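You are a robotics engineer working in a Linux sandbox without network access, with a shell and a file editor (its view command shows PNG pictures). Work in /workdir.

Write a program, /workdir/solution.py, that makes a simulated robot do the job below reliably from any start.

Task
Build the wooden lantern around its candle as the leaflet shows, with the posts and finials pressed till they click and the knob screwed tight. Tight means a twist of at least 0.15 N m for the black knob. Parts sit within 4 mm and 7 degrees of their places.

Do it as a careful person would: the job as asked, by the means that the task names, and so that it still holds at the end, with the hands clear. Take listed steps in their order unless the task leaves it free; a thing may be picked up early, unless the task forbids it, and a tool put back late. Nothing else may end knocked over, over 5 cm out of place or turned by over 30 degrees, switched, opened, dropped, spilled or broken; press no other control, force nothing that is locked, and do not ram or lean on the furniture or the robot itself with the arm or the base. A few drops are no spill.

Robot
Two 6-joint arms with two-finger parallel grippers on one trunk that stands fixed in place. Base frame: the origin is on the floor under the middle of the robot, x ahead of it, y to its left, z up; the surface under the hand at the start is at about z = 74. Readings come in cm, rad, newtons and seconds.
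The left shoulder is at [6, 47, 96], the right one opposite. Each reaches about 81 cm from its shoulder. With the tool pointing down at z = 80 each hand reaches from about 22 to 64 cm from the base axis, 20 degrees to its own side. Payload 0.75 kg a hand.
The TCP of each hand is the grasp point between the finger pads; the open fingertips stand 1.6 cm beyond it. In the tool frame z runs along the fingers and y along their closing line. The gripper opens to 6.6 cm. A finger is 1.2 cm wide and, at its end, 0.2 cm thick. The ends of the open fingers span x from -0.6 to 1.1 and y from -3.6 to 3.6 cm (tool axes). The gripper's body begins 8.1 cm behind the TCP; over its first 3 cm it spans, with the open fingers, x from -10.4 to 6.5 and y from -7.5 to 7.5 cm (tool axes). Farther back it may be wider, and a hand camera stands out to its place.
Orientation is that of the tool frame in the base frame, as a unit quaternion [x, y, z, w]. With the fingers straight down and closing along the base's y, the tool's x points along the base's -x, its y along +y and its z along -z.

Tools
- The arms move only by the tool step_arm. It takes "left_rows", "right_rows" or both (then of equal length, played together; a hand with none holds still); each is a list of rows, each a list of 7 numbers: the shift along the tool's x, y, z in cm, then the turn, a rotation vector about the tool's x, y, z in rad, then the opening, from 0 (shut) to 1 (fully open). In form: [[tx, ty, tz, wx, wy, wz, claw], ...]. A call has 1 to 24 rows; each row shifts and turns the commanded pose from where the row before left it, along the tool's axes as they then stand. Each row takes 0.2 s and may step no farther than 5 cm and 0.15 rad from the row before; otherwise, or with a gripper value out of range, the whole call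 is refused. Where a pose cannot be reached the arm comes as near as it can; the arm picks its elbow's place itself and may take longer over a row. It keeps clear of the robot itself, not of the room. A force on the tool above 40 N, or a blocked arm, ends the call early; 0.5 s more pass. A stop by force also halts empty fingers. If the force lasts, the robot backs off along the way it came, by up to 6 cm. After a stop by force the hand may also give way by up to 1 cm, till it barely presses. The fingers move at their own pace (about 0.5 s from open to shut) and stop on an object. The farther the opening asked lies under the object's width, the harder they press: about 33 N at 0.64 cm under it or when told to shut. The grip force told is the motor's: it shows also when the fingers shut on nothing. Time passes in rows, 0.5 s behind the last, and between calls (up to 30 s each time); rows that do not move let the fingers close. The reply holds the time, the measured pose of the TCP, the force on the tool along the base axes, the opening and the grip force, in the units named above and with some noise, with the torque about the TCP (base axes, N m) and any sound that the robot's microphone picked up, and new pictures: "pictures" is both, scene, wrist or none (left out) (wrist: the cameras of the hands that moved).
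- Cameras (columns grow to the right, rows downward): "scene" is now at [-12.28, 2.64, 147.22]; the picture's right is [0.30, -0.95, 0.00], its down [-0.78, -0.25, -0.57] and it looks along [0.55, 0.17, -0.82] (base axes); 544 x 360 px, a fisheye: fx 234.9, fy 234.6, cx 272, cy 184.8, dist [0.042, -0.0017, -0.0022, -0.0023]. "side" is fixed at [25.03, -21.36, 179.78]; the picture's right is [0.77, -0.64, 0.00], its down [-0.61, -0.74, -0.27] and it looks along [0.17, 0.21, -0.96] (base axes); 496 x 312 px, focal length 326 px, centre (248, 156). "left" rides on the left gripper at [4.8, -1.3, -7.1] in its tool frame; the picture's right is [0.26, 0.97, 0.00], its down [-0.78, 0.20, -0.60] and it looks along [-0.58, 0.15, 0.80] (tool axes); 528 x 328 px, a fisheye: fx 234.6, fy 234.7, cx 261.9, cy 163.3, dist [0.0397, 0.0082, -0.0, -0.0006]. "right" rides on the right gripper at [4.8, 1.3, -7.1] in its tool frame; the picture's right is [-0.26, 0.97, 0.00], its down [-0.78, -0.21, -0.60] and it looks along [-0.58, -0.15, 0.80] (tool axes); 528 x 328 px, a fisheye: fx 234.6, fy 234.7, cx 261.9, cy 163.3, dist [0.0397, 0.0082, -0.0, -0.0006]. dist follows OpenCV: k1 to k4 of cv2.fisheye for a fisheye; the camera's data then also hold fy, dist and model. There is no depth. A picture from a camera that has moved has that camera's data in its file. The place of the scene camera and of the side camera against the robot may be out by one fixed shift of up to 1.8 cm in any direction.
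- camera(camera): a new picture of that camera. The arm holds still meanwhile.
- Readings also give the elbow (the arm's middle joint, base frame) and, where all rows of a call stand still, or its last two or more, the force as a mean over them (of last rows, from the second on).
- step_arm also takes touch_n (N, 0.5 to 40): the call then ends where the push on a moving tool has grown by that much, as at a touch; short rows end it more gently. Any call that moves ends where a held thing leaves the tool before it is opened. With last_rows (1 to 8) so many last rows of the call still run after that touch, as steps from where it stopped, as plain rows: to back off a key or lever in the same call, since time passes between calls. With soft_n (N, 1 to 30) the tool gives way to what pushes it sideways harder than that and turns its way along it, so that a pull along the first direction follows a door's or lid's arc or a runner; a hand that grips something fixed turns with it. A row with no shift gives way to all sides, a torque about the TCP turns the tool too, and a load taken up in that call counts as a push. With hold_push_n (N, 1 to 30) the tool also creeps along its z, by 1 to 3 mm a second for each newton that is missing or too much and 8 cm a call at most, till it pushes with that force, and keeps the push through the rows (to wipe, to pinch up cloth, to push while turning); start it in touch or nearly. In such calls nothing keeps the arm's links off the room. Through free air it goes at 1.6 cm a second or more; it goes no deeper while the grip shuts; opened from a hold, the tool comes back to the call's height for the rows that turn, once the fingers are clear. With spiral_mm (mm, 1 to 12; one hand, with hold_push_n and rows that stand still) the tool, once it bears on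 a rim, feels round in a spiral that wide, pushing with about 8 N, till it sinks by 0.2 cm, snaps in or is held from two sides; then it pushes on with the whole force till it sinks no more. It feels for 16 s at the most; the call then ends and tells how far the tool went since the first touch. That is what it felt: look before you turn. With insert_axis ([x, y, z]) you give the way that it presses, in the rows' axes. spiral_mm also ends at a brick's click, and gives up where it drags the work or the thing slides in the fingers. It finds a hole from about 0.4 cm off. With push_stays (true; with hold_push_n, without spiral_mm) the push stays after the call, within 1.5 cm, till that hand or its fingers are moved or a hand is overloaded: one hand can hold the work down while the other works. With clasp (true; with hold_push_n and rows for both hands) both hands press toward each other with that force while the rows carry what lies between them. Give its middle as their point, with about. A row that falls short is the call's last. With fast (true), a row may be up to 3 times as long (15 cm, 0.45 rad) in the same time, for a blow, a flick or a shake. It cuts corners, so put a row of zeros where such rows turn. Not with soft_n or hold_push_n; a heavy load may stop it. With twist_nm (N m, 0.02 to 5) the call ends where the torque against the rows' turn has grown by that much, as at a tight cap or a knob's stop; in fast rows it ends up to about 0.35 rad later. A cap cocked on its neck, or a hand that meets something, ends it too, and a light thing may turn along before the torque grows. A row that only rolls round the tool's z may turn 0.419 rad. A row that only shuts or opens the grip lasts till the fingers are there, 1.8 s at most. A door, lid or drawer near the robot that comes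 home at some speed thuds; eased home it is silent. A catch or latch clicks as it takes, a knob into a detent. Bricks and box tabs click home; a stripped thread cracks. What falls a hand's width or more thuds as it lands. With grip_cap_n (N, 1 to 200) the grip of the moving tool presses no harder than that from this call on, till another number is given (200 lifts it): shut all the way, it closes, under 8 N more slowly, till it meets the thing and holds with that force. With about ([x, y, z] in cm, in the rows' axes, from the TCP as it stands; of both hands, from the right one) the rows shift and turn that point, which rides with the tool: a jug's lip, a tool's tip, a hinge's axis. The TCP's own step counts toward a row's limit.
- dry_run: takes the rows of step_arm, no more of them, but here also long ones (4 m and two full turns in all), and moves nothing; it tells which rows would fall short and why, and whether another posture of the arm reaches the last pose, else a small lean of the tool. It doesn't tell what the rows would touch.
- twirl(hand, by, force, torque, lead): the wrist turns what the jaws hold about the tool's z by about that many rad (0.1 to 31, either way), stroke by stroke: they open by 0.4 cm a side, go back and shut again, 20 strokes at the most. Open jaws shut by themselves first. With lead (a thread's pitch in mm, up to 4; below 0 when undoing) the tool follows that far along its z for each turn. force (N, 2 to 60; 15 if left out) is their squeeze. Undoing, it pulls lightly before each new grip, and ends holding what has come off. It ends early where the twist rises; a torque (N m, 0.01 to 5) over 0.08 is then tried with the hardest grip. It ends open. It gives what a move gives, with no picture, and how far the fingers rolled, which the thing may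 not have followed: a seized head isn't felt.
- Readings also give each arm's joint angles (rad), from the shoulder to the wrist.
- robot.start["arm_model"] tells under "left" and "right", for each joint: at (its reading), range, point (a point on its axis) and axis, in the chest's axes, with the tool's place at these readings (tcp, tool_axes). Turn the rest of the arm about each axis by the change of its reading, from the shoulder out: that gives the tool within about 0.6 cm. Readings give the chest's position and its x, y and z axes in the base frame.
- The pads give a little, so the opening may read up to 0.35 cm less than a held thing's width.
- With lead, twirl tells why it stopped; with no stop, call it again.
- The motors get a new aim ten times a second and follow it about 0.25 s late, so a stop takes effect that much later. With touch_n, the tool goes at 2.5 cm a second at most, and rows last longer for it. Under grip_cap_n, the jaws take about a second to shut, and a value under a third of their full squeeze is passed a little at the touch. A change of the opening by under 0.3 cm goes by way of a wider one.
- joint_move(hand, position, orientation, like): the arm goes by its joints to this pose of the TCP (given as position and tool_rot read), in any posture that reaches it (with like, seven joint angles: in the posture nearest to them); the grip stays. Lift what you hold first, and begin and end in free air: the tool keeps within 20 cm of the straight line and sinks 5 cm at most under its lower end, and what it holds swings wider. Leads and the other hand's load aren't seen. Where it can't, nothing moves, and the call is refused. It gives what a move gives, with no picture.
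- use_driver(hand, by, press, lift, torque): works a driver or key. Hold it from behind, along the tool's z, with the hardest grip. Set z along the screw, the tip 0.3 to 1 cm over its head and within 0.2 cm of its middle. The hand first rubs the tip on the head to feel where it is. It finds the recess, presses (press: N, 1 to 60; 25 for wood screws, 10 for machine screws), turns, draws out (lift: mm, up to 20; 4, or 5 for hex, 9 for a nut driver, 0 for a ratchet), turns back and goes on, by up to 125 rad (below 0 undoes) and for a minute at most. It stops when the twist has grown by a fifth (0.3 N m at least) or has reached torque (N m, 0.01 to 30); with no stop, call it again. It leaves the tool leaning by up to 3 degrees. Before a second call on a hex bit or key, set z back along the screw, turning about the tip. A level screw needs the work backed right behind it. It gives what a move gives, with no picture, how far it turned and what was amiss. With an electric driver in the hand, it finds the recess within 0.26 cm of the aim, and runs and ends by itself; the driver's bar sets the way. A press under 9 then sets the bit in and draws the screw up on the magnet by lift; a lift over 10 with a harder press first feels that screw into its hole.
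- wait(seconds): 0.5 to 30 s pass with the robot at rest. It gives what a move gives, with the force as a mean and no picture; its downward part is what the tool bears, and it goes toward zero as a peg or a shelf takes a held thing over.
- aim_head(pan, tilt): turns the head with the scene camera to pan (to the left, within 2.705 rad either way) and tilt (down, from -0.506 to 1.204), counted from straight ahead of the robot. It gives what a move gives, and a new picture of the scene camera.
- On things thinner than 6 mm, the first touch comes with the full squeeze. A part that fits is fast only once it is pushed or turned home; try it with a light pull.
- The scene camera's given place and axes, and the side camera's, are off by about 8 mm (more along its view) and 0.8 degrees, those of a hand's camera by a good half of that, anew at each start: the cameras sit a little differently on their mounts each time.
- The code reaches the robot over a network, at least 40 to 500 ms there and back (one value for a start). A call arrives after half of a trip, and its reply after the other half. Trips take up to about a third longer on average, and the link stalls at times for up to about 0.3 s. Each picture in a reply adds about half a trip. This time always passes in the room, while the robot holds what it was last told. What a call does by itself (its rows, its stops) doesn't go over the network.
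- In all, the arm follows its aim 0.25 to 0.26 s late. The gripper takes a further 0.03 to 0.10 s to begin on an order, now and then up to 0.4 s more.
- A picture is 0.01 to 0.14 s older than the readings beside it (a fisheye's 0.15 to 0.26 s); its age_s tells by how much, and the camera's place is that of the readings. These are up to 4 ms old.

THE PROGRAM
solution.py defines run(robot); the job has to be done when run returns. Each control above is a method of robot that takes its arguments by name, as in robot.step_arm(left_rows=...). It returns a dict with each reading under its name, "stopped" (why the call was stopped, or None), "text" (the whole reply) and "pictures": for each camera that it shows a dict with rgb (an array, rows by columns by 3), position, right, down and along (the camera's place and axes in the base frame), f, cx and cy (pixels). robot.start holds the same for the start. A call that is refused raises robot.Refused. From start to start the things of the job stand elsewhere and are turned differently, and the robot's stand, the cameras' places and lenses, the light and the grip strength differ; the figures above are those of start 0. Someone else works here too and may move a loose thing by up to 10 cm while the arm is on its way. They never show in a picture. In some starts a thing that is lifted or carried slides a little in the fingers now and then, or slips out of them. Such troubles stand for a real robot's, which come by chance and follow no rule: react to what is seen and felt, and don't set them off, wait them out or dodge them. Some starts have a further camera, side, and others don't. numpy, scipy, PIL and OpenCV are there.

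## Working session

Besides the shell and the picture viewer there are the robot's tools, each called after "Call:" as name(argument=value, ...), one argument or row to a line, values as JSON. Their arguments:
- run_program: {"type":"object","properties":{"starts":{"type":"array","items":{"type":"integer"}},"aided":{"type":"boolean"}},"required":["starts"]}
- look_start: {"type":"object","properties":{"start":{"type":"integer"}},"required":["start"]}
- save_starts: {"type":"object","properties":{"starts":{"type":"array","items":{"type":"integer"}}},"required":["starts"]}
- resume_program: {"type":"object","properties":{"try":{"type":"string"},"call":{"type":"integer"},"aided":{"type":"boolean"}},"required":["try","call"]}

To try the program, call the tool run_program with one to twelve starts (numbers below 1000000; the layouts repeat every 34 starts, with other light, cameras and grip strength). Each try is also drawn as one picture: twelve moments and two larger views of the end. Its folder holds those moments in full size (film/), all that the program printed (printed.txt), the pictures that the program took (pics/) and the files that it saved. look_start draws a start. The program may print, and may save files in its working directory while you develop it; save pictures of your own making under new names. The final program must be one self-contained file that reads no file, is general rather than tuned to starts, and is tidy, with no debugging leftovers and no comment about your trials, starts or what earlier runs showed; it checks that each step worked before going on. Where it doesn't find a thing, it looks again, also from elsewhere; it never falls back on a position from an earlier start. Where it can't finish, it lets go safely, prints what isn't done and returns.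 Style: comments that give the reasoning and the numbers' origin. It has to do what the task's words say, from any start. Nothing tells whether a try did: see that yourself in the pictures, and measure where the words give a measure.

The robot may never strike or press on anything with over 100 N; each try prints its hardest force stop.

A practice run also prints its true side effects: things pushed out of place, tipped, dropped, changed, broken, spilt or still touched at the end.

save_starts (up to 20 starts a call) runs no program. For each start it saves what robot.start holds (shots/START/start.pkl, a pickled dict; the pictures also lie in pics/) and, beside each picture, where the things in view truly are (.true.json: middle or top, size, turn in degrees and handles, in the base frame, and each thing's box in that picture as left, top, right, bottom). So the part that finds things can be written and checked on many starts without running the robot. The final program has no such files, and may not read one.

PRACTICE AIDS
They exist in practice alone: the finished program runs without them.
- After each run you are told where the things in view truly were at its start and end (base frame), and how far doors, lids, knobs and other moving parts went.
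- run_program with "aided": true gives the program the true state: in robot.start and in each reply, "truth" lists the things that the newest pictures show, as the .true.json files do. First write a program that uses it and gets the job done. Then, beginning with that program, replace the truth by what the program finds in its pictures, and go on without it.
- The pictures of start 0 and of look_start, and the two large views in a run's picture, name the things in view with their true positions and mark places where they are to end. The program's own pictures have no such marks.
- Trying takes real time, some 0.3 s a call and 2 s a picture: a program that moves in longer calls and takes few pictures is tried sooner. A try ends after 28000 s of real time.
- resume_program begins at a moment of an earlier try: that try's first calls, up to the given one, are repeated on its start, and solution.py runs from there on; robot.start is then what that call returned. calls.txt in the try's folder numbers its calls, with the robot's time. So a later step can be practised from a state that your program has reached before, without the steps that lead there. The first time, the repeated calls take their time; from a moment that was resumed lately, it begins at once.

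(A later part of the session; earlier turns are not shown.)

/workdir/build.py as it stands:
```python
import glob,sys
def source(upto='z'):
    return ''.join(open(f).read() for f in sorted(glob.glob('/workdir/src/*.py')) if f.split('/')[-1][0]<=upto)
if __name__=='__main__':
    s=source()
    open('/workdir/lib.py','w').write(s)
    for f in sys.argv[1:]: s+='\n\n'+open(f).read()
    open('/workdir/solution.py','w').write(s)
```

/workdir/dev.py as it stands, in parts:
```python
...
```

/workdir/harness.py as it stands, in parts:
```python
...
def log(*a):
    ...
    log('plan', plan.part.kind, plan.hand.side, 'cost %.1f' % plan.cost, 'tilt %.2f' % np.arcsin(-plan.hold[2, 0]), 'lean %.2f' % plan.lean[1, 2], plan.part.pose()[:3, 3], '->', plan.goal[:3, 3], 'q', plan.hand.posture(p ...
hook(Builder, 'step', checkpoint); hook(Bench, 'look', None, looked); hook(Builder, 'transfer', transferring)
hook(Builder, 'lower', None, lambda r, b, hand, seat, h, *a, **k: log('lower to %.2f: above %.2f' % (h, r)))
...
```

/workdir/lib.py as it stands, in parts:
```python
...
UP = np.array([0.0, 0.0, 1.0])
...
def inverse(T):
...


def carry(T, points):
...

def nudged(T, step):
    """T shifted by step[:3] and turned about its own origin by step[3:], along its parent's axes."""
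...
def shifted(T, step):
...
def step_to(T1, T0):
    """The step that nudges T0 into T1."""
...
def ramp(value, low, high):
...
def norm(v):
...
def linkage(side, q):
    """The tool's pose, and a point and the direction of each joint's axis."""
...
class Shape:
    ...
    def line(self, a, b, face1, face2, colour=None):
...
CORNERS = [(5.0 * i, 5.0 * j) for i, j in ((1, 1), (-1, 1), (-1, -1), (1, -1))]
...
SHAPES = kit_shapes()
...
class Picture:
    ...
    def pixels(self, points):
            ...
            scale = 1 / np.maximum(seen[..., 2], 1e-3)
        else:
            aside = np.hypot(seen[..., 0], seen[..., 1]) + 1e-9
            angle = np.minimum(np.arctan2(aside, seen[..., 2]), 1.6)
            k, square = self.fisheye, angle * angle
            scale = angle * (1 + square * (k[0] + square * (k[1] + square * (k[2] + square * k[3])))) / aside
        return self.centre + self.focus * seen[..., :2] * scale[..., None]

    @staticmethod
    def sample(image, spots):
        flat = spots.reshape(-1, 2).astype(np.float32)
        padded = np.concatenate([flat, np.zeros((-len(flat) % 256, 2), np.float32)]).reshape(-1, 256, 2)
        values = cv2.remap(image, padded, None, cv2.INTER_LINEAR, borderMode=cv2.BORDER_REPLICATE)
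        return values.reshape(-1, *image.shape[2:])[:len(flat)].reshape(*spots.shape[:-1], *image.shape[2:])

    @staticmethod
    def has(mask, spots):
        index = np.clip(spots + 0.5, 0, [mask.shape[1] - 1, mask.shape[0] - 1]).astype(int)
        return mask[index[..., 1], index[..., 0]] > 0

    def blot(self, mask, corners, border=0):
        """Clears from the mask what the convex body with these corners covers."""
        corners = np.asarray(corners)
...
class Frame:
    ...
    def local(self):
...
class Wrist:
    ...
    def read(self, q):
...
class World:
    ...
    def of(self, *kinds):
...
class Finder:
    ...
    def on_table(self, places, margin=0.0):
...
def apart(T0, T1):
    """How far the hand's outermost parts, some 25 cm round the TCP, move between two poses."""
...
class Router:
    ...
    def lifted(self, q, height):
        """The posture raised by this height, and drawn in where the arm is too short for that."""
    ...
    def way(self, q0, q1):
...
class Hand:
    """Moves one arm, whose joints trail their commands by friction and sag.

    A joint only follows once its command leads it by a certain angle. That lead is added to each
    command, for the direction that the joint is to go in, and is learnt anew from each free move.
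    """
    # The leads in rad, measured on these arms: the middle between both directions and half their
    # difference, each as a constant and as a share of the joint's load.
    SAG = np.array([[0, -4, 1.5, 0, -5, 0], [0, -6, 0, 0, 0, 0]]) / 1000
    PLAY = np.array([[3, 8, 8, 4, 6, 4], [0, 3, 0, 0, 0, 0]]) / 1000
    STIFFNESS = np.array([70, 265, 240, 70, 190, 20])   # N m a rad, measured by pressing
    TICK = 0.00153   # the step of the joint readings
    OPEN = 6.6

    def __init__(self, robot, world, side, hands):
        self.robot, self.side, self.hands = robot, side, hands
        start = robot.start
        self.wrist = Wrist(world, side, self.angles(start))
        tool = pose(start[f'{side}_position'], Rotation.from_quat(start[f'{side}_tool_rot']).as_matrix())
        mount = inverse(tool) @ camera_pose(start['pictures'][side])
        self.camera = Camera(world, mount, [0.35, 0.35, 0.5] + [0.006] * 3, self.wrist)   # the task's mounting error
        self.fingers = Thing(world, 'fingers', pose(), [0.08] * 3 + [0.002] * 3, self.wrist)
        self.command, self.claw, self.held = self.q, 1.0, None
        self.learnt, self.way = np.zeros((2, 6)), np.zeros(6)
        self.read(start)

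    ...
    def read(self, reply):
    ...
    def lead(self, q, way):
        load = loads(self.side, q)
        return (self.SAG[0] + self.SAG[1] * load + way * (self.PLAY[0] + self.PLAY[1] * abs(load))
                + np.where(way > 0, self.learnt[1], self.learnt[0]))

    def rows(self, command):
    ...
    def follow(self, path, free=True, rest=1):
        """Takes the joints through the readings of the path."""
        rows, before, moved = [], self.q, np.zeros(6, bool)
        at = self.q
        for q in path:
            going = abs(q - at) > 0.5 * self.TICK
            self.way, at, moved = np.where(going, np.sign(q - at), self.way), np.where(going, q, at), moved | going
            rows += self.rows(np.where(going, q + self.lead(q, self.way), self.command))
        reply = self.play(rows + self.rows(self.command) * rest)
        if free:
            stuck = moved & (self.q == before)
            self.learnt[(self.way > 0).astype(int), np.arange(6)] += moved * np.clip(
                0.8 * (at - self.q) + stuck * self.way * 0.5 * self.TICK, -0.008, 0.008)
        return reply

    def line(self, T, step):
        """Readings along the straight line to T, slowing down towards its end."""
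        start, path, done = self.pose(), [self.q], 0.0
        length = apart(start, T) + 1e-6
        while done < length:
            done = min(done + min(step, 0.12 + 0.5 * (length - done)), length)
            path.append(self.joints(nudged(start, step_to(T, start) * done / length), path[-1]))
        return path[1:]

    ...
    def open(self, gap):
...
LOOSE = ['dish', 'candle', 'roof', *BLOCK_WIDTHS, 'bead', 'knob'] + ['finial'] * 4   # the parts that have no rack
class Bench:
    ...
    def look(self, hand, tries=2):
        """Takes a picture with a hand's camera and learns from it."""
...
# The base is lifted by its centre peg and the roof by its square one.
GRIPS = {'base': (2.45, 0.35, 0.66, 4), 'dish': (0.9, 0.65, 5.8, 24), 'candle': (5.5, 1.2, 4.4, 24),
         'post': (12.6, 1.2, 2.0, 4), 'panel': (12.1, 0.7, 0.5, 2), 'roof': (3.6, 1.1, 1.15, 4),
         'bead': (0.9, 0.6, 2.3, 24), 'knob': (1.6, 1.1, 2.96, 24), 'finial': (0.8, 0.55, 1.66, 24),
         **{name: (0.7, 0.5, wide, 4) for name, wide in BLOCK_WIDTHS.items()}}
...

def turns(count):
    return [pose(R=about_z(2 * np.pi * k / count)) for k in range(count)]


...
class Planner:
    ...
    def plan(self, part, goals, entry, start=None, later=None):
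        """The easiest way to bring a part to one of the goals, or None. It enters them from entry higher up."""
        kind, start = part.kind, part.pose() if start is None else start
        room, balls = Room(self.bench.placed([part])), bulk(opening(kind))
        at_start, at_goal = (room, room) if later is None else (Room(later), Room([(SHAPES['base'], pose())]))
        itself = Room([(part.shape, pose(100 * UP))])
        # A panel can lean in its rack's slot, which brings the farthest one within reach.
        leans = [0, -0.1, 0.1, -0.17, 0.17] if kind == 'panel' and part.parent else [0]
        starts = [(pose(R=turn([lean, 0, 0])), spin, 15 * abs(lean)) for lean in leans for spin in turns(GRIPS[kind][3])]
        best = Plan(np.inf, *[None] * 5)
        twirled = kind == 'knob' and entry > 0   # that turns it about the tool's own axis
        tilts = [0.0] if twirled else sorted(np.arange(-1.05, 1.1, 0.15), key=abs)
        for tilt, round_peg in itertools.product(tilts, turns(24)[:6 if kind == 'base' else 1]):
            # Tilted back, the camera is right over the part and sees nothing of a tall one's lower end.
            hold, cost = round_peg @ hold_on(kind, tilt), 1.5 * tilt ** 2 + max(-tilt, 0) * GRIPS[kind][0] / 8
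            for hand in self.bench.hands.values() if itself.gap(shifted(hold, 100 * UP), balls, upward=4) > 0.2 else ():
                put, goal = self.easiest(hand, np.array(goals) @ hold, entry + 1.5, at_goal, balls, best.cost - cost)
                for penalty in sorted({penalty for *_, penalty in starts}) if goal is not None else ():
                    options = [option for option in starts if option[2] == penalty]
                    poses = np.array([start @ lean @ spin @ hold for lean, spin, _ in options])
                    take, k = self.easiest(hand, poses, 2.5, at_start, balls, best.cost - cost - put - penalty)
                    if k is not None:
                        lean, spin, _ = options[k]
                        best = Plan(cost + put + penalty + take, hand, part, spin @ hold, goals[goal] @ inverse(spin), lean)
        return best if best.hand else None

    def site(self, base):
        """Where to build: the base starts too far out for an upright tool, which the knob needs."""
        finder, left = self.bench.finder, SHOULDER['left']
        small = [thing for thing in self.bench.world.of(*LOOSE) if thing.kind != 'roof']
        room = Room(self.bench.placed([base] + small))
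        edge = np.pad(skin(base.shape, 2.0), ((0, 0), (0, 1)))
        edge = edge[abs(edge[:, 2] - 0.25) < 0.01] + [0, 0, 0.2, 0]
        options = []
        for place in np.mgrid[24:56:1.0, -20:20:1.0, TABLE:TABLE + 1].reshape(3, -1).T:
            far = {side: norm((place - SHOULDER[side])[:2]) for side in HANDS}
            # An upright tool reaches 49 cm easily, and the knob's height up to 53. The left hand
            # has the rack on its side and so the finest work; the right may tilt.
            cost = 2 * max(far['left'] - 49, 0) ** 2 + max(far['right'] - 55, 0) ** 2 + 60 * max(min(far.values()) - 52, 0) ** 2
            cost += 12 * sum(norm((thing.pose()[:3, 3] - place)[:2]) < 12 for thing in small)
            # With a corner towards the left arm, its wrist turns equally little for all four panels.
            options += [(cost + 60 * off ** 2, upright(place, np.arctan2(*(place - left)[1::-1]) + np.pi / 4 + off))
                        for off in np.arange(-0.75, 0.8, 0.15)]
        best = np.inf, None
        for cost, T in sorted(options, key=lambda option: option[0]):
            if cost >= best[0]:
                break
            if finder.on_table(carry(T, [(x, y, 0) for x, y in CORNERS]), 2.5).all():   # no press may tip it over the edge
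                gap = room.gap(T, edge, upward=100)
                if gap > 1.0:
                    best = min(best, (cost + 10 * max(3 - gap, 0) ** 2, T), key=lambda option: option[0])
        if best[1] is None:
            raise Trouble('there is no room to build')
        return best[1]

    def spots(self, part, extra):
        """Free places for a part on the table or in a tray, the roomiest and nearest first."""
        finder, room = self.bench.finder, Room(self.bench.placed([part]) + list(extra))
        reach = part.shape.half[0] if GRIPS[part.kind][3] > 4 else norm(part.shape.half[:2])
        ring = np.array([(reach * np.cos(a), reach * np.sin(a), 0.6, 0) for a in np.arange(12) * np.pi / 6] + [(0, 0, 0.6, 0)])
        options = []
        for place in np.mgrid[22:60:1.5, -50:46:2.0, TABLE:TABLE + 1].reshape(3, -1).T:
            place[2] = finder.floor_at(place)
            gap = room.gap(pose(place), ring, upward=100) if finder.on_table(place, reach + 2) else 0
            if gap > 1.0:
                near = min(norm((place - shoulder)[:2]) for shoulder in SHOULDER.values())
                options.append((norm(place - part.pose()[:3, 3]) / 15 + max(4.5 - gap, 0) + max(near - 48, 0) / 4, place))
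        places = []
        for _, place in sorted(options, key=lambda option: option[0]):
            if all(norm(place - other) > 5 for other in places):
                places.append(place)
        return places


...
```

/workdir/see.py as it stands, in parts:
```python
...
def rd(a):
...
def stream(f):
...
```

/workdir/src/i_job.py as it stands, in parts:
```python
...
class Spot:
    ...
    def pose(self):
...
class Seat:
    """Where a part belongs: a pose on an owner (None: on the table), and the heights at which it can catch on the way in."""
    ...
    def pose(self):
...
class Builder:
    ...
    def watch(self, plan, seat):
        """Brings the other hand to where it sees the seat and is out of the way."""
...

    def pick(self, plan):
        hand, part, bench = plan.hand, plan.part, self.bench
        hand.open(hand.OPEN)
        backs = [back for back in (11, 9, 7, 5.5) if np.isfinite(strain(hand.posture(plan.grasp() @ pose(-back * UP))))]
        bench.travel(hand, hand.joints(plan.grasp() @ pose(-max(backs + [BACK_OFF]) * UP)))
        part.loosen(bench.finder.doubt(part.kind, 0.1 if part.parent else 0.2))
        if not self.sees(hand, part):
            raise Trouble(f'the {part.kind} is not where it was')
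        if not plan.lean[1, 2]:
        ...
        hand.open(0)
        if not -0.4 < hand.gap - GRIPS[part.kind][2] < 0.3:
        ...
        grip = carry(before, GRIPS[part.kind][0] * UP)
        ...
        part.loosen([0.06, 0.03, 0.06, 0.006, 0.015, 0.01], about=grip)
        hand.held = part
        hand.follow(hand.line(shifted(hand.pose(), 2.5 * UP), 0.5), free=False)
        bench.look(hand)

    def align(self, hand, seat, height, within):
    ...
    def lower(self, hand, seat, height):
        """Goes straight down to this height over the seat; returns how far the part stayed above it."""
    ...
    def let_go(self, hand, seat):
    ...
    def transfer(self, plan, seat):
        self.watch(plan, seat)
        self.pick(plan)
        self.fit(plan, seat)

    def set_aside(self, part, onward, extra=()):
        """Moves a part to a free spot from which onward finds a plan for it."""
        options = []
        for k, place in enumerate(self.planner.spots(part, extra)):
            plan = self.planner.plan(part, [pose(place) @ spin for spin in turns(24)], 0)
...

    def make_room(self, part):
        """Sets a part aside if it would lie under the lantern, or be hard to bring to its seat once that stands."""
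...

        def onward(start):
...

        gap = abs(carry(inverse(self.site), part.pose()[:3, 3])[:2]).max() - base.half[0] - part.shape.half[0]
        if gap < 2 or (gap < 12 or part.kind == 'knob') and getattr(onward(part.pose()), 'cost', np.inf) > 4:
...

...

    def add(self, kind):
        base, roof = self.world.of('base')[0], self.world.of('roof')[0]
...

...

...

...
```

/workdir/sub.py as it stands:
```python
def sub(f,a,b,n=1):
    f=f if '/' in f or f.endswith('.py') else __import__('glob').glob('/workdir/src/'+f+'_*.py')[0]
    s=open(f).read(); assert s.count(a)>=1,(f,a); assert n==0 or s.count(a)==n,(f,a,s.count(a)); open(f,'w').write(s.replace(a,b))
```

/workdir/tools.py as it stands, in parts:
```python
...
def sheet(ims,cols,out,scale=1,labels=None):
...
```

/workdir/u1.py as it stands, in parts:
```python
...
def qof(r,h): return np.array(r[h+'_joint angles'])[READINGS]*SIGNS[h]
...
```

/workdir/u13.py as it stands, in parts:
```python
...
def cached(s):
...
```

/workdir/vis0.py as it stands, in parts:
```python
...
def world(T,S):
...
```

```bash
cd /workdir; export OMP_NUM_THREADS=1 OPENBLAS_NUM_THREADS=1; python - <<'E'
from sub import sub
sub('f','''    SAG = np.array([[0, -4, 1.5, 0, -5, 0], [0, -6, 0, 0, 0, 0]]) / 1000
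    PLAY = np.array([[3, 8, 8, 4, 6, 4], [0, 3, 0, 0, 0, 0]]) / 1000''','''    SAG = np.array([[0, -4, -4, 0, -1, 1], [0, -9.5, -8, 0, 0, 0]]) / 1000
    PLAY = np.array([[2.5, 3.5, 3, 2, 3, 2.5], [0, 6.5, 5, 0, 0, 0]]) / 1000''')
sub('f','''        self.learnt, self.way = np.zeros((2, 6)), np.zeros(6)
''','''        self.way, self.learnt = np.zeros(6), np.zeros((6, 2))   # for each joint: more sag, more play
        self.unsure = np.tile(np.diag([0.003, 0.002]) ** 2, (6, 1, 1))
''')
sub('f','''        return (self.SAG[0] + self.SAG[1] * load + way * (self.PLAY[0] + self.PLAY[1] * abs(load))
                + np.where(way > 0, self.learnt[1], self.learnt[0]))
''','''        return (self.SAG[0] + self.SAG[1] * load + self.learnt[:, 0]
                + way * (self.PLAY[0] + self.PLAY[1] * abs(load) + self.learnt[:, 1]))

    def learn(self, before, asked):
        """A small Kalman filter for each joint. One that has stuck shows only that it needs more than it got."""
        surprise = self.command - self.q - self.lead(self.q, self.way)
        stuck = self.q == before
        self.unsure += np.diag([0.0006, 0.0002]) ** 2 * (1 + 10 * min(norm(self.q - before), 1))
        for k in np.flatnonzero(asked & ~(stuck & (surprise * self.way < 0))):
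            lever = np.array([1, self.way[k]])
            gain = self.unsure[k] @ lever / (lever @ self.unsure[k] @ lever + 0.0012 ** 2)
            self.learnt[k] += gain * np.clip(surprise[k] + stuck[k] * self.way[k] * self.TICK, -0.01, 0.01)
            self.unsure[k] -= np.outer(gain, lever @ self.unsure[k])
''')
sub('f','''            stuck = moved & (self.q == before)
            self.learnt[(self.way > 0).astype(int), np.arange(6)] += moved * np.clip(
                0.8 * (at - self.q) + stuck * self.way * 0.5 * self.TICK, -0.008, 0.008)
''','''            self.learn(before, moved)
''')
sub('h','''    def site(self, base):''','''    @staticmethod
    def slide(start, site):
        """The base's poses as it slides to the site; it turns only once it is clear of where it stood."""
        step = step_to(site, start)
        return [nudged(start, step * np.repeat([share, ramp(share, 0.3, 1)], 3)) for share in np.linspace(0, 1, 14)]

    def site(self, base):''')
sub('h','''            if finder.on_table(carry(T, [(x, y, 0) for x, y in CORNERS]), 2.5).all():   # no press may tip it over the edge
                gap = room.gap(T, edge, upward=100)
                if gap > 1.0:
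                    best = min(best, (cost + 10 * max(3 - gap, 0) ** 2, T), key=lambda option: option[0])
''','''            if finder.on_table(carry(T, [(x, y, 0) for x, y in CORNERS]), 2.5).all():   # no press may tip it over the edge
                T, gap = min((T @ spin for spin in turns(4)), key=lambda T: apart(T, start)), room.gap(T, edge, upward=100)
                cost += 10 * max(3 - gap, 0) ** 2
                if gap > 1.0 and cost < best[0] and all(room.gap(on, edge, upward=100) > least for on in self.slide(start, T)):
                    best = cost, T
''')
sub('h','''        options = []
        for place in np.mgrid[24:56:1.0''','''        options, start = [], base.pose()
        least = min(0.8, room.gap(start, edge, upward=100) - 0.1)
        for place in np.mgrid[24:56:1.0''')
sub('h','''            cost += 12 * sum(norm((thing.pose()[:3, 3] - place)[:2]) < 12 for thing in small)
''','''            way = np.linspace(start[:2, 3], place[:2], 5)
            cost += 12 * sum(norm(way - thing.pose()[:2, 3]).min() < 11 for thing in small)
''')
s=open('src/i_job.py').read()
a=s.index('        gap = abs(carry(inverse(self.site)'); b=s.index('    def add(self')
s=s[:a]+'''        swept = [(base, T) for T in self.planner.slide(self.world.of('base')[0].pose(), self.site)]
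        gap = min(abs(carry(inverse(T), part.pose()[:3, 3])[:2]).max() for _, T in swept) - base.half[0] - footprint(part.kind)
        near = norm((part.pose() - self.site)[:2, 3]) < 22 or part.kind == 'knob'
        if gap < 1 or near and getattr(onward(part.pose()), 'cost', np.inf) > 4:
            self.set_aside(part, onward, swept)

    def move_base(self):
        """Slides the base to the site. Its peg is too short to carry it safely, so it is only just lifted."""
        base = self.world.of('base')[0]
        self.site = self.planner.site(base) if self.site is None else self.site
        for part in sorted(self.world.of(*LOOSE), key=lambda part: -part.shape.height):
            if part.kind != 'roof':
                self.make_room(part)
        seat = Seat('base', None, self.site, [0.0])
        plan = self.planner.plan(base, [self.site], 0)
        hand = plan.hand
        self.watch(plan, seat)
        self.take(plan)
        path = [hand.q]
        for T in self.planner.slide(base.pose(), self.site):
            path += hand.line(shifted(T, 0.3 * UP) @ inverse(base.local()), 1.0, path[-1], slow=False)
        hand.follow(path[1:], free=False)
        self.lower(hand, seat, -0.1)
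        self.let_go(hand, seat)

'''+s[b:]
open('src/i_job.py','w').write(s)
sub('i',"def pick(self, plan):","def take(self, plan):")
sub('i','''        hand.held = part
        hand.follow(hand.line(shifted(hand.pose(), 2.5 * UP), 0.5), free=False)
        bench.look(hand)
''','''        hand.held = part
''')
sub('i','''        self.pick(plan)
''','''        self.take(plan)
        plan.hand.follow(plan.hand.line(shifted(plan.hand.pose(), 2.5 * UP), 0.5), free=False)
        self.bench.look(plan.hand)
''')
sub('f','''    def line(self, T, step):
        """Readings along the straight line to T, slowing down towards its end."""
        start, path, done = self.pose(), [self.q], 0.0
''','''    def line(self, T, step, q=None, slow=True):
        """Readings along the straight line to T, from here or from the readings q, slowing down towards its end."""
        start, path, done = self.pose(q), [self.q if q is None else q], 0.0
''')
sub('f',"min(step, 0.12 + 0.5 * (length - done)), length)","min(step, 0.12 + 0.5 * (length - done) if slow else step), length)")
sub('h',"        reach = part.shape.half[0] if GRIPS[part.kind][3] > 4 else norm(part.shape.half[:2])\n","        reach = footprint(part.kind)\n")
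sub('h','''def turns(count):''','''def footprint(kind):
    """The radius that a part needs on the table, however it is turned."""
    half = SHAPES[kind].half
    return half[0] if GRIPS[kind][3] > 4 else norm(half[:2])


def turns(count):''')
# base: only the 24 ways round its peg, the base itself keeps its turn
sub('h',"'base': (2.45, 0.35, 0.66, 4)","'base': (2.45, 0.35, 0.66, 1)")
sub('h',"turns(24)[:6 if kind == 'base' else 1]","turns(24 if kind == 'base' else 1)")
E
sed -i "s/hook(Builder, 'transfer', transferring)/hook(Builder, 'watch', transferring)/" harness.py
python fake.py 5; python build.py harness.py; echo "OPT.update(steps=6)" > opt.py
```

```text
5 FAILED ['post'] Trouble('the right hand has no clear way') site [32.  4.] t 248 cpu 25 pics 72 moves 8 hard: Traceback (most recent call last):
  File "/workdir/fake.py", line 36, in fake
    try: b.build(); res='ok'
         ~~~~~~~^^
  File "lib_fake", line 1783, in build
  File "lib_fake", line 1827, in new
  File "lib_fake", line 1779, in step
  File "lib_fake", line 1771, in add
  File "lib_fake", line 1699, in transfer
  File "lib_fake", line 1827, in new
  File "lib_fake", line 1596, in watch
  File "lib_fake", line 1274, in travel
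  File "lib_fake", line 1058, in way
Trouble: the right hand has no clear way
```

Call:
run_program(
  starts=[39,42],
  aided=true,
)

```text
start 39: the program ran to its end; ended at 406 s after 200 calls; force stops 0; side effects: none; picture: runs/012_start39/film.png
truly, at the start (base frame, cm): lantern base middle [54.9, 1.0, 75.3], turned 11.0 degrees; candle dish middle [48.6, -35.3, 75.2], turned 93.0 degrees; battery candle middle [56.8, -34.4, 78.9], turned -153.0 degrees; cross panel middle [38.5, 36.9, 80.9], turned -93.0 degrees; cross panel middle [43.7, 36.6, 80.9], turned -93.0 degrees; cross panel middle [48.9, 36.3, 80.9], turned -93.0 degrees; cross panel middle [54.1, 36.0, 80.9], turned -93.0 degrees; roof plate middle [52.8, -19.4, 79.6], turned -178.0 degrees; large roof block middle [28.9, -4.3, 74.6], turned 148.0 degrees; medium roof block middle [41.7, -3.4, 74.6], turned -158.0 degrees; small roof block middle [33.5, -38.8, 75.1], turned 25.0 degrees; white bead middle [31.5, 42.7, 75.4], turned -122.0 degrees; corner post middle [37.8, 23.9, 82.0], turned -93.0 degrees; corner post middle [43.0, 23.6, 82.0], turned -93.0 degrees; corner post middle [48.2, 23.3, 82.0], turned -93.0 degrees; corner post middle [53.4, 23.0, 82.0], turned -93.0 degrees
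truly, at the end (base frame, cm): lantern base middle [31.5, 3.7, 75.3], turned 3.0 degrees; candle dish middle [31.6, 3.7, 76.7], turned -160.0 degrees; battery candle middle [31.6, 3.7, 81.2], turned -96.0 degrees; cross panel middle [38.5, 36.9, 80.9], turned -93.0 degrees; cross panel middle [43.7, 36.6, 80.9], turned -93.0 degrees; cross panel middle [48.9, 36.3, 80.9], turned -93.0 degrees; cross panel middle [54.1, 36.0, 80.9], turned -93.0 degrees; roof plate middle [52.8, -19.4, 79.6], turned -178.0 degrees; large roof block middle [41.3, -50.1, 74.6], turned 76.0 degrees; medium roof block middle [39.9, -28.0, 75.1], turned 76.0 degrees; small roof block middle [33.5, -38.8, 75.1], turned 25.0 degrees; white bead middle [31.5, 42.7, 75.4], turned -122.0 degrees; corner post middle [37.8, 23.9, 82.0], turned -93.0 degrees; corner post middle [43.0, 23.6, 82.0], turned -93.0 degrees; corner post middle [48.2, 23.3, 82.0], turned -93.0 degrees; corner post middle [53.4, 23.0, 82.0], turned -93.0 degrees
FAILED ['post'] Trouble('the fingers closed to 0.0 cm on the post')
calls 200 pics 77 cpu 62 left 2

start 42: the program ran to its end; ended at 518 s after 253 calls; force stops 0; side effects: ln post0 is still touched; picture: runs/012_start42/film.png
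truly, at the start (base frame, cm): lantern base middle [49.6, 10.0, 75.3], turned 99.0 degrees; candle dish middle [67.6, -26.0, 74.7], turned -72.0 degrees; battery candle middle [60.3, -7.2, 78.4], turned -152.0 degrees; cross panel middle [38.1, 40.7, 80.9], turned -86.0 degrees; cross panel middle [43.3, 41.1, 80.9], turned -86.0 degrees; cross panel middle [48.5, 41.4, 80.9], turned -86.0 degrees; cross panel middle [53.7, 41.8, 80.9], turned -86.0 degrees; roof plate middle [42.4, -30.7, 79.4], turned -93.0 degrees; large roof block middle [31.7, -7.4, 74.6], turned 90.0 degrees; medium roof block middle [36.7, -29.4, 75.1], turned -69.0 degrees; small roof block middle [54.6, -45.7, 74.6], turned 84.0 degrees; white bead middle [42.3, 33.8, 75.4], turned -6.0 degrees; corner post middle [39.1, 27.7, 82.0], turned -86.0 degrees; corner post middle [44.2, 28.1, 82.0], turned -86.0 degrees; corner post middle [49.4, 28.5, 82.0], turned -86.0 degrees; corner post middle [54.6, 28.8, 82.0], turned -86.0 degrees
truly, at the end (base frame, cm): lantern base middle [30.8, 4.7, 75.3], turned 85.0 degrees; candle dish middle [30.7, 4.7, 76.7], turned 20.0 degrees; battery candle middle [30.6, 4.6, 81.2], turned -74.0 degrees; cross panel middle [38.1, 40.7, 80.9], turned -86.0 degrees; cross panel middle [43.3, 41.1, 80.9], turned -86.0 degrees; cross panel middle [48.5, 41.4, 80.9], turned -86.0 degrees; cross panel middle [53.7, 41.8, 80.9], turned -86.0 degrees; roof plate middle [42.4, -30.7, 79.4], turned -93.0 degrees; large roof block middle [32.6, -47.6, 74.6], turned -179.0 degrees; medium roof block middle [36.7, -29.4, 75.1], turned -69.0 degrees; small roof block middle [54.6, -45.7, 74.6], turned 84.0 degrees; white bead middle [42.3, 33.8, 75.4], turned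 -6.0 degrees; corner post middle [39.0, 28.1, 82.0], turned -86.0 degrees; corner post middle [44.2, 28.1, 82.0], turned -86.0 degrees; corner post middle [49.4, 28.5, 82.0], turned -86.0 degrees; corner post middle [54.6, 28.8, 82.0], turned -86.0 degrees
FAILED ['post'] Trouble('the fingers closed to 0.52 cm on the post')
calls 253 pics 95 cpu 63 left 2
```

```bash
cd /workdir; for s in 39 42; do d=$(ls -d runs/*_start$s | tail -1); echo $d; sed -n '/plan base/,$p' $d/log.txt | sed 's/  */ /g; s/LOW tray [^ ]*//g; s/LOW stic [^ ]*//' | cut -c1-200  | grep -v "^ " | head -110; done
```

```text
runs/012_start39
[72 177s] plan base right cost 2.1 tilt 0.60 lean 0.00 [55.38 1.16 73.99] -> [32. 4. 74.] q [-0.09 0.56 0.2 ] [-0.8 0.7 1.63]
[75 188s] look r 0.91 base 0.99/130 off [ 0.31 0.06 -10.88]
[78 192s] look r 0.88 base 0.95/97 off [-0.01 0.08 -3. ]
[80 195s] look r 0.88 base 0.89/83 off [-0.09 -0.1 0.04]
[81 197s] shut 0.76
[84 207s] lower to -0.10: above 0.16
[88 212s] look r 0.83 base 0.92/101 off [-0.01 0.97 -3.74]
[88 212s] ===== dish cpu 33
[88 212s] plan dish right cost 0.8 tilt 0.15 lean 0.00 [ 48.82 -35.26 74.52] -> [32.01 4.03 75.99] q [-0.22 0.69 1.32] [-0.02 0.95 0.11]
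[90 224s] ! step_arm ["left hand out of reach, approached as far as the arm can: row 8 (row 8: the arm would meet the robot's body; short by 1.8 cm and 0.052 rad)"]
[92 230s] look r 0.89 dish 1.00/102 off [ -0.02 0.12 -11.23]
[94 233s] look r 0.87 dish 0.93/105 off [-0.09 0.09 -3.07]
[96 235s] look r 0.88 dish 0.93/89 off [ 0.16 -0.22 0.07]
[98 237s] look r 0.88 dish 0.93/85 off [ 0.08 -0.04 0.1 ]
[99 240s] shut 5.65
[101 242s] look r 0.88 dish 0.86/88 inhand [ 0.02 -0.01 -0.2 ]
[104 252s] look r 0.88 dish 0.90/87 miss [ 0.03 -0.02 1.99] [-10. 5. 0.] inhand [ 0.03 -0.01 0.07]
[105 252s] look l 0.24 dish 0.00/45 miss [ 0.03 -0.02 1.99] [-10. 5. 0.] inhand [ 0.03 -0.01 0.07]   LOW base 0.00/57 LOW rack 0.00/22 LOW roof 0.18/71 LOW knob 0.00/16 LOW bead 0.00/15
[108 257s] look r 0.88 dish 0.89/88 miss [-0.07 -0.05 1.29] [ 2. -1. -2.] inhand [ 0.03 -0.01 -0.06]
[109 257s] look l 0.23 dish 0.00/46 miss [-0.07 -0.05 1.29] [ 2. -1. -2.] inhand [ 0.03 -0.01 -0.06]   LOW base 0.00/53 LOW rack 0.00/22 LOW roof 0.18/63 LOW knob 0.00/16 LOW bead 0.00/15
[112 262s] look r 0.88 dish 0.89/88 miss [-0.11 -0.06 1.54] [-6. 1. 1.] inhand [ 0.03 -0.01 -0.08]
[113 262s] look l 0.24 dish 0.00/46 miss [-0.11 -0.06 1.54] [-6. 1. 1.] inhand [ 0.03 -0.01 -0.08]   LOW base 0.00/54 LOW rack 0.00/22 LOW roof 0.13/66 LOW knob 0.00/16 LOW bead 0.00/15
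[114 262s] look r 0.89 dish 0.91/88 miss [-0.12 -0.05 1.54] [-6. 1. 1.] inhand [ 0.03 -0.01 -0.09]
[115 262s] look l 0.23 dish 0.00/46 miss [-0.12 -0.05 1.54] [-6. 1. 1.] inhand [ 0.03 -0.01 -0.09]   LOW base 0.00/54 LOW rack 0.00/22 LOW roof 0.10/66 LOW knob 0.00/16 LOW bead 0.00/15
[118 270s] look r 0.87 dish 0.88/88 miss [ 0.16 -0.08 0.93] [ 1. 2. -5.] inhand [ 0.03 -0.01 -0.09]
[119 270s] look l 0.23 dish 0.00/45 miss [ 0.16 -0.08 0.93] [ 1. 2. -5.] inhand [ 0.03 -0.01 -0.09]   LOW base 0.00/51 LOW rack 0.00/22 LOW roof 0.15/60 LOW knob 0.00/16 LOW bead 0.00/15
[122 275s] look r 0.87 dish 0.89/88 miss [-0.07 -0.03 0.92] [-2. 3. -0.] inhand [ 0.03 -0.01 -0.1 ]
[123 275s] look l 0.23 dish 0.00/46 miss [-0.07 -0.03 0.92] [-2. 3. -0.] inhand [ 0.03 -0.01 -0.1 ]   LOW base 0.00/52 LOW rack 0.00/22 LOW roof 0.11/59 LOW knob 0.00/16 LOW bead 0.00/15
[126 280s] look r 0.89 dish 0.90/88 miss [0.11 0.02 1.09] [ 3. -2. -2.] inhand [ 0.03 -0.01 -0.11]
[127 280s] look l 0.23 dish 0.00/46 miss [0.11 0.02 1.09] [ 3. -2. -2.] inhand [ 0.03 -0.01 -0.11]   LOW base 0.00/52 LOW rack 0.00/22 LOW roof 0.12/64 LOW knob 0.00/16 LOW bead 0.00/15
[130 284s] look r 0.87 dish 0.86/88 miss [0.06 0.03 0.93] [ 4. 2. -0.] inhand [ 0.03 -0.01 -0.11]
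[131 284s] look l 0.23 dish 0.00/46 miss [0.06 0.03 0.93] [ 4. 2. -0.] inhand [ 0.03 -0.01 -0.11]   LOW base 0.00/52 LOW rack 0.00/22 LOW roof 0.11/60 LOW knob 0.00/16 LOW bead 0.00/15
[132 288s] lower to 0.00: above -0.00
[133 290s] lower to -0.10: above 0.04
[134 291s] press 5 [1.6, 3.1, 12.0] z 77.76 gap 5.65
[135 293s] press 0 [3.1, 6.5, -1.6] z 77.82 gap 5.65
[138 296s] look r 0.85 dish 0.80/88 
[139 296s] look l 0.22 dish 0.00/59   LOW base 0.00/59 LOW rack 0.00/22 LOW pane 0.25/53 LOW roof 0.18/80 LOW knob 0.00/16 LOW bead 0.00/15
[139 296s] ===== candle cpu 54
[139 296s] plan candle right cost 0.0 tilt 0.15 lean 0.00 [ 57.11 -34.45 74.52] -> [32. 4. 76.68] q [-0.01 0.86 0.02] [-0.02 1.06 0.11]
[142 309s] look r 0.91 cand 0.98/53 off [ 0.11 -0.18 -11.18]
[145 314s] look r 0.84 cand 0.90/62 off [-0.13 -0.01 -2.78]
[147 317s] look r 0.80 cand 0.92/49 off [ 0.12 -0.06 0.14]
[149 319s] look r 0.82 cand 0.94/47 off [-0.27 0.04 -0.11]
[151 321s] look r 0.86 cand 0.96/47 off [-0.3 0.04 -0.2 ]
[152 323s] shut 4.26
[154 325s] look r 0.87 cand 0.89/47 inhand [-0.06 0.06 -0.89]
[157 334s] look r 0.92 cand 0.98/48 miss [-0.1 -0.09 2.07] [-6. 3. -2.] inhand [-0.06 0.06 -0.68]
[158 334s] look l 0.74 cand 0.00/0 miss [-0.1 -0.09 2.07] [-6. 3. -2.] inhand [-0.06 0.06 -0.68]
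[161 338s] look r 0.92 cand 0.96/48 miss [-0. -0.04 1.61] [-1. 0. 0.] inhand [-0.06 0.06 -0.68]
[162 338s] look l 0.75 cand 0.00/0 miss [-0. -0.04 1.61] [-1. 0. 0.] inhand [-0.06 0.06 -0.68]
[163 338s] look r 0.91 cand 0.96/48 miss [-0.01 -0.04 1.6 ] [-1. 0. 0.] inhand [-0.06 0.06 -0.7 ]
[164 338s] look l 0.75 cand 0.00/0 miss [-0.01 -0.04 1.6 ] [-1. 1. 0.] inhand [-0.06 0.06 -0.7 ]
[167 343s] look r 0.92 cand 0.94/48 miss [0.02 0.12 0.97] [ 2. -1. 1.] inhand [-0.06 0.06 -0.71]
[168 343s] look l 0.75 cand 0.00/0 miss [0.02 0.12 0.97] [ 2. -1. 1.] inhand [-0.06 0.06 -0.71]
[171 347s] look r 0.90 cand 0.94/48 miss [-0.04 0.05 1.02] [3. 2. 1.] inhand [-0.07 0.06 -0.75]
[172 347s] look l 0.75 cand 0.00/0 miss [-0.04 0.05 1.02] [3. 2. 1.] inhand [-0.07 0.06 -0.75]
[174 349s] look r 0.90 cand 0.92/48 miss [0.01 0.03 1.08] [ 3. -1. 2.] inhand [-0.07 0.06 -0.76]
[175 349s] look l 0.76 cand 0.00/0 miss [0.01 0.03 1.08] [ 3. -1. 2.] inhand [-0.07 0.06 -0.76]
[176 352s] lower to 0.10: above 0.05
[177 354s] lower to -0.10: above 0.08
[178 355s] press 5 [3.7, 9.1, 10.9] z 82.94 gap 4.26
[179 357s] press 0 [4.0, 8.2, 0.0] z 83.00 gap 4.26
[183 362s] look r 0.86 cand 0.98/49 
[184 362s] look l 0.75 cand 0.00/0 
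[184 362s] ===== post cpu 59
[184 362s] plan post left cost 0.2 tilt 0.30 lean 0.00 [38.43 24.2 74.54] -> [37.19 -0.86 74.9 ] q [ 0.26 0.71 -0.74] [-0.22 1.05 0.75]
[187 373s] look l 0.83 post 0.88/59 off [ 1.07 15.55 -14.6 ]
[190 380s] look l 0.88 post 0.72/45 off [ 1.54 15.58 -5.97]
[193 388s] look l 0.87 post 0.68/41 off [ 2.31 15.48 -2.66]
[196 396s] look l 0.86 post 0.62/40 off [ 2.05 15.31 -2.59]
[199 404s] look l 0.86 post 0.62/40 off [ 2.02 15.14 -2.53]
[200 406s] shut 0.0
[200 406s] Traceback (most recent call last):
<run_path>.Trouble: the fingers closed to 0.0 cm on the post

[200 406s] ===== end cpu 62
runs/012_start42
[123 305s] plan base left cost 0.0 tilt 0.15 lean 0.00 [49.91 9.38 73.98] -> [31. 4. 74.] q [0.01 1. 0.2 ] [0.02 0.76 0.12]
[126 314s] look l 0.92 base 1.00/121 off [ 0.03 -0.12 -10.92]
[129 318s] look l 0.87 base 0.98/91 off [-0.12 -0.06 -3.12]
[131 322s] look l 0.86 base 0.91/86 off [-0.15 -0.06 0.03]
[133 323s] look l 0.87 base 0.91/81 off [ 0.06 -0.03 0.02]
[134 326s] shut 0.73
[137 334s] lower to -0.10: above 0.08
[141 340s] look l 0.92 base 0.99/104 off [ 0.16 -0.01 -4.04]
[141 340s] ===== dish cpu 45
[141 340s] plan dish right cost 1.7 tilt 0.45 lean 0.00 [ 67.91 -26.9 74. ] -> [31. 4.18 76. ] q [-0.08 0.7 0.08] [ 0.44 0.67 -1.06]
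[142 349s] ! step_arm ["left hand out of reach, approached as far as the arm can: row 23 (row 23: the arm would meet the robot's body; short by 1.1 cm and 0.0 rad)"]
[143 350s] ! step_arm ["left hand out of reach, approached as far as the arm can: row 1 (row 1: the arm would meet the robot's body; short by 1.1 cm and 0.0 rad)"]
[145 354s] look r 0.94 dish 0.99/106 off [ -0.07 0.1 -10.97]
[147 358s] look r 0.95 dish 0.95/107 off [ 0.13 0.05 -2.81]
[149 360s] look r 0.84 dish 0.84/100 off [ 0.09 0.16 -0.01]
[151 363s] look r 0.83 dish 0.83/99 off [0.05 0.09 0.01]
[152 365s] shut 5.71
[154 368s] look r 0.85 dish 0.85/88 inhand [ 0.01 -0.01 0.08]
[157 377s] look r 0.81 dish 0.93/89 miss [ 0.03 -0.14 1.76] [44. 8. -8.] inhand [ 0.08 0.2 -4.37]
[158 377s] look l 0.88 dish 0.81/65 miss [ 0.03 -0.19 1.76] [44. 9. -7.] inhand [ 0.09 0.2 -4.38]
[161 382s] look r 0.77 dish 0.84/90 miss [-0.12 -0.13 1.42] [-6. 7. -0.] inhand [ 0.09 0.2 -4.43]
[162 382s] look l 0.89 dish 0.89/66 miss [-0.12 -0.15 1.42] [-6. 8. 0.] inhand [ 0.09 0.2 -4.4 ]
[163 382s] look r 0.80 dish 0.88/90 miss [-0.13 -0.13 1.4 ] [-6. 8. 0.] inhand [ 0.09 0.2 -4.41]
[164 382s] look l 0.90 dish 0.90/66 miss [-0.13 -0.14 1.4 ] [-6. 8. 0.] inhand [ 0.09 0.2 -4.4 ]
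[167 388s] look r 0.79 dish 0.80/90 miss [-0.03 0.07 0.95] [ 4. -3. 8.] inhand [ 0.09 0.2 -4.42]
[168 388s] look l 0.90 dish 0.88/65 miss [-0.02 0.06 0.95] [ 4. -2. 8.] inhand [ 0.09 0.2 -4.4 ]
[171 393s] look r 0.79 dish 0.80/90 miss [-0.11 0. 0.97] [-1. -5. 9.] inhand [ 0.09 0.2 -4.42]
[172 393s] look l 0.90 dish 0.89/65 miss [-0.11 -0.02 0.97] [-1. -5. 9.] inhand [ 0.09 0.2 -4.41]
[175 397s] look r 0.81 dish 0.81/90 miss [-0.04 0.02 0.92] [ 0. 2. -4.] inhand [ 0.09 0.2 -4.41]
[176 397s] look l 0.90 dish 0.88/64 miss [-0.03 0.01 0.92] [ 0. 3. -4.] inhand [ 0.09 0.2 -4.4 ]
[177 400s] lower to 0.00: above 0.60
[179 402s] look r 0.84 dish 0.81/90 miss [0.1 0.02 0.85] [ 2. 1. -7.] inhand [ 0.09 0.2 -4.34]
[180 402s] look l 0.92 dish 0.89/65 miss [0.1 0.02 0.86] [ 2. 1. -6.] inhand [ 0.09 0.2 -4.32]
[183 406s] look r 0.80 dish 0.72/90 miss [-0.16 -0.09 0.84] [-4. -1. 5.] inhand [ 0.09 0.2 -4.26]
[184 406s] look l 0.92 dish 0.95/65 miss [-0.16 -0.1 0.84] [-5. -1. 5.] inhand [ 0.09 0.2 -4.24]
[187 410s] look r 0.84 dish 0.74/89 miss [ 0.11 -0.17 0.7 ] [-1. 4. -5.] inhand [ 0.09 0.2 -4.21]
[188 410s] look l 0.91 dish 0.87/65 miss [ 0.11 -0.18 0.7 ] [-1. 3. -5.] inhand [ 0.09 0.2 -4.19]
[191 414s] look r 0.80 dish 0.80/89 miss [-0.02 0.04 1.01] [ 2. 1. -1.] inhand [ 0.09 0.2 -4.16]
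[192 414s] look l 0.91 dish 0.89/65 miss [-0.01 0.02 1.02] [ 2. 1. -1.] inhand [ 0.09 0.2 -4.14]
[193 418s] lower to 0.00: above 0.03
[194 419s] lower to -0.10: above 0.11
[195 421s] press 5 [-1.2, -4.6, 10.7] z 78.20 gap 5.59
[196 422s] press 0 [-3.2, -5.9, -0.8] z 78.23 gap 5.59
[199 426s] look r 0.85 dish 0.83/107 
[200 426s] look l 0.90 dish 0.88/73 
[200 426s] ===== candle cpu 54
[200 426s] plan candle right cost 1.5 tilt 0.60 lean 0.00 [60.62 -7.89 74.01] -> [31.03 4.1 76.66] q [ 0.18 0.62 -0.38] [ 0.63 1.08 -1.64]
[203 434s] look r 0.84 cand 0.92/61 off [ -0. 0.13 -11.02]
[206 439s] look r 0.80 cand 0.71/59 off [ 0.13 0.15 -2.85]
[208 442s] look r 0.84 cand 0.78/55 off [-0.04 0.03 0.16]
[210 444s] look r 0.83 cand 0.78/55 off [ 0.04 -0.01 0.1 ]
[211 446s] shut 4.25
[213 448s] look r 0.83 cand 0.81/37 inhand [-0.01 0.01 -0.16]
[216 457s] look r 0.76 cand 0.95/37 miss [ 0.13 -0.12 2.22] [ 5. 7. -0.] inhand [-0.05 -0.01 -1.5 ]
[217 457s] look l 0.90 cand 0.78/40 miss [ 0.14 -0.14 2.24] [6. 8. 0.] inhand [-0.04 -0.03 -1.55]
[220 462s] look r 0.75 cand 0.97/37 miss [ 0.02 -0.05 1.47] [-3. -3. -6.] inhand [-0.04 -0.03 -1.42]
[221 462s] look l 0.90 cand 0.78/40 miss [ 0.03 -0.06 1.48] [-4. -4. -5.] inhand [-0.03 -0.04 -1.29]
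[222 462s] look r 0.73 cand 0.97/37 miss [ 0.03 -0.05 1.48] [-3. -4. -5.] inhand [-0.04 -0.03 -1.3 ]
[223 462s] look l 0.91 cand 0.78/40 miss [ 0.04 -0.05 1.48] [-4. -5. -5.] inhand [-0.03 -0.04 -1.22]
[226 468s] look r 0.81 cand 0.95/37 miss [-0.08 -0.12 0.89] [-3. 4. -3.] inhand [-0.03 -0.04 -1.24]
[227 468s] look l 0.91 cand 0.75/40 miss [-0.07 -0.13 0.89] [-3. 5. -3.] inhand [-0.03 -0.04 -1.25]
[229 471s] look r 0.78 cand 0.97/37 miss [-0.03 -0.01 0.98] [0. 2. 1.] inhand [-0.03 -0.04 -1.28]
[230 471s] look l 0.89 cand 0.71/39 miss [-0.03 -0.01 0.97] [0. 2. 1.] inhand [-0.03 -0.04 -1.26]
[231 474s] lower to 0.10: above 0.05
[232 476s] lower to -0.10: above 0.26
[233 478s] press 5 [5.1, 6.7, 10.6] z 82.74 gap 4.25
[234 479s] press 0 [-2.7, -2.9, -1.5] z 82.72 gap 4.25
[238 485s] look r 0.80 cand 0.98/51 
[239 485s] look l 0.93 cand 0.98/47 
[239 485s] ===== post cpu 60
[239 485s] plan post left cost 0.2 tilt 0.30 lean 0.00 [39.47 27.24 74.51] -> [35.49 -1.37 74.87] q [ 0.33 0.71 -0.88] [-0.18 1.05 0.79]
[243 499s] look l 0.91 post 0.94/56 off [ -1.26 0.14 -15.17]
[246 505s] look l 0.91 post 0.93/54 off [-1.06 0.38 -7.11]
[248 509s] look l 0.89 post 0.84/60 off [-0.82 0.64 -3.69]
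[250 512s] look l 0.91 post 0.88/60 off [-0.62 0.67 -3.39]
[252 516s] look l 0.86 post 0.82/60 off [-0.47 0.83 -3.26]
[253 518s] shut 0.52
[253 518s] Traceback (most recent call last):
<run_path>.Trouble: the fingers closed to 0.52 cm on the post

[253 518s] ===== end cpu 63
```

```bash
cd /workdir; export OMP_NUM_THREADS=1 OPENBLAS_NUM_THREADS=1; python see.py 39 105 158 s42 158 217 --sc=1.2; python - <<'E'
from u1 import *
from see import rd,stream
for s,ks in (('39',(89,90,140)),('42',(142,143))):
    L=stream(rd(s)+'/log.pkl')
    for k in ks:
        r=L[k][2]; q=qof(r,'left'); c=L[k][3]['left'][0]; T,p,a=linkage('left',q); print(s,k,len(L[k][1].get('left_rows',[])),'q',q,'cmd',c,'tcp',T[:3,3],'z',T[:3,2],'x',T[:3,0],'wrist',p[3],'other',r['right_position'])
E
```

```text
39 89 24 q [-1.6   0.26  2.38  1.12  1.25 -2.31] cmd [-1.8   0.69  1.92  1.27  1.31 -2.53] tcp [22.43 22.97 87.65] z [ 0.86  0.19 -0.48] x [-0.51  0.21 -0.83] wrist [ 5.27 19.23 97.16] other [28.28, 3.7, 80.98]
39 90 24 q [-1.79  0.4   2.27  1.03  1.31 -2.59] cmd [-1.8   0.69  1.92  1.27  1.31 -2.53] tcp [16.83 19.67 85.53] z [ 0.88  0.13 -0.46] x [-0.46  0.03 -0.89] wrist [-0.74 17.01 94.62] other [28.27, 3.69, 81.02]
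39 140 17 q [-1.66  0.13  2.3   0.95  1.23 -1.48] cmd [-1.7   0.46  1.96  1.16  1.17 -1.47] tcp [19.01 20.28 89.99] z [ 0.78  0.13 -0.62] x [-0.5   0.73 -0.47] wrist [  3.5   17.71 102.3 ] other [31.24, 3.72, 81.75]
42 142 24 q [-1.69  0.37  2.32  1.73  1.09 -1.06] cmd [-1.69  0.53  2.3   1.81  1.12 -1.23] tcp [19.06  9.12 87.86] z [ 0.83 -0.43 -0.35] x [0.47 0.88 0.03] wrist [ 2.46 17.72 94.88] other [34.14, -47.29, 79.95]
42 143 4 q [-1.69  0.37  2.32  1.73  1.09 -1.06] cmd [-1.69  0.53  2.3   1.81  1.12 -1.23] tcp [19.05  9.05 87.84] z [ 0.83 -0.43 -0.35] x [0.47 0.88 0.03] wrist [ 2.46 17.67 94.85] other [34.14, -47.29, 79.96]
```

View /workdir/v/a.png

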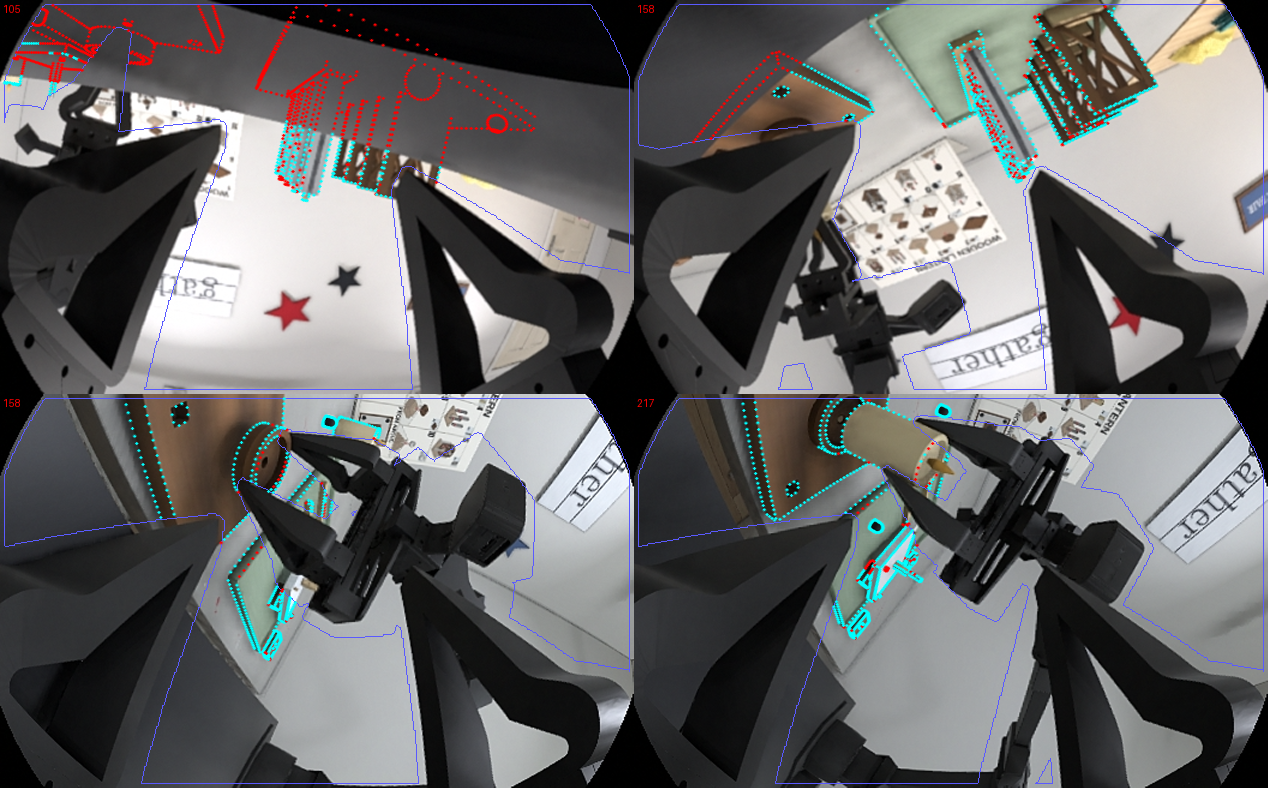

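```bash
cd /workdir; export OMP_NUM_THREADS=1 OPENBLAS_NUM_THREADS=1; cat > u20.py <<'E'
from u13 import *
ims=[]
for s in (36,39):
    W,shots,hp,T,G=cached(s)
    for z in (80,83.3):
        grid=np.mgrid[-10:36:.2,-70:70:.2,z:z+.1].transpose(1,2,3,0)[::-1,::-1,0]
        acc=np.zeros(grid.shape); 
        for c,p in enumerate([hp,shots[6],shots[14]]):
            sp=p.pixels(grid); acc[...,c]=p.sample(p.rgb,sp).mean(-1)*p.has(p.free,sp)
        im=(255*(acc/255)**.6).astype(np.uint8).copy()
        for x in (10,15,20,25): im[int((36-x)/.2),::4]=255
        ims.append(im)
sheet(ims,2,'v/a.png',.9)
E
python u20.py
```

```text
(no output)
```

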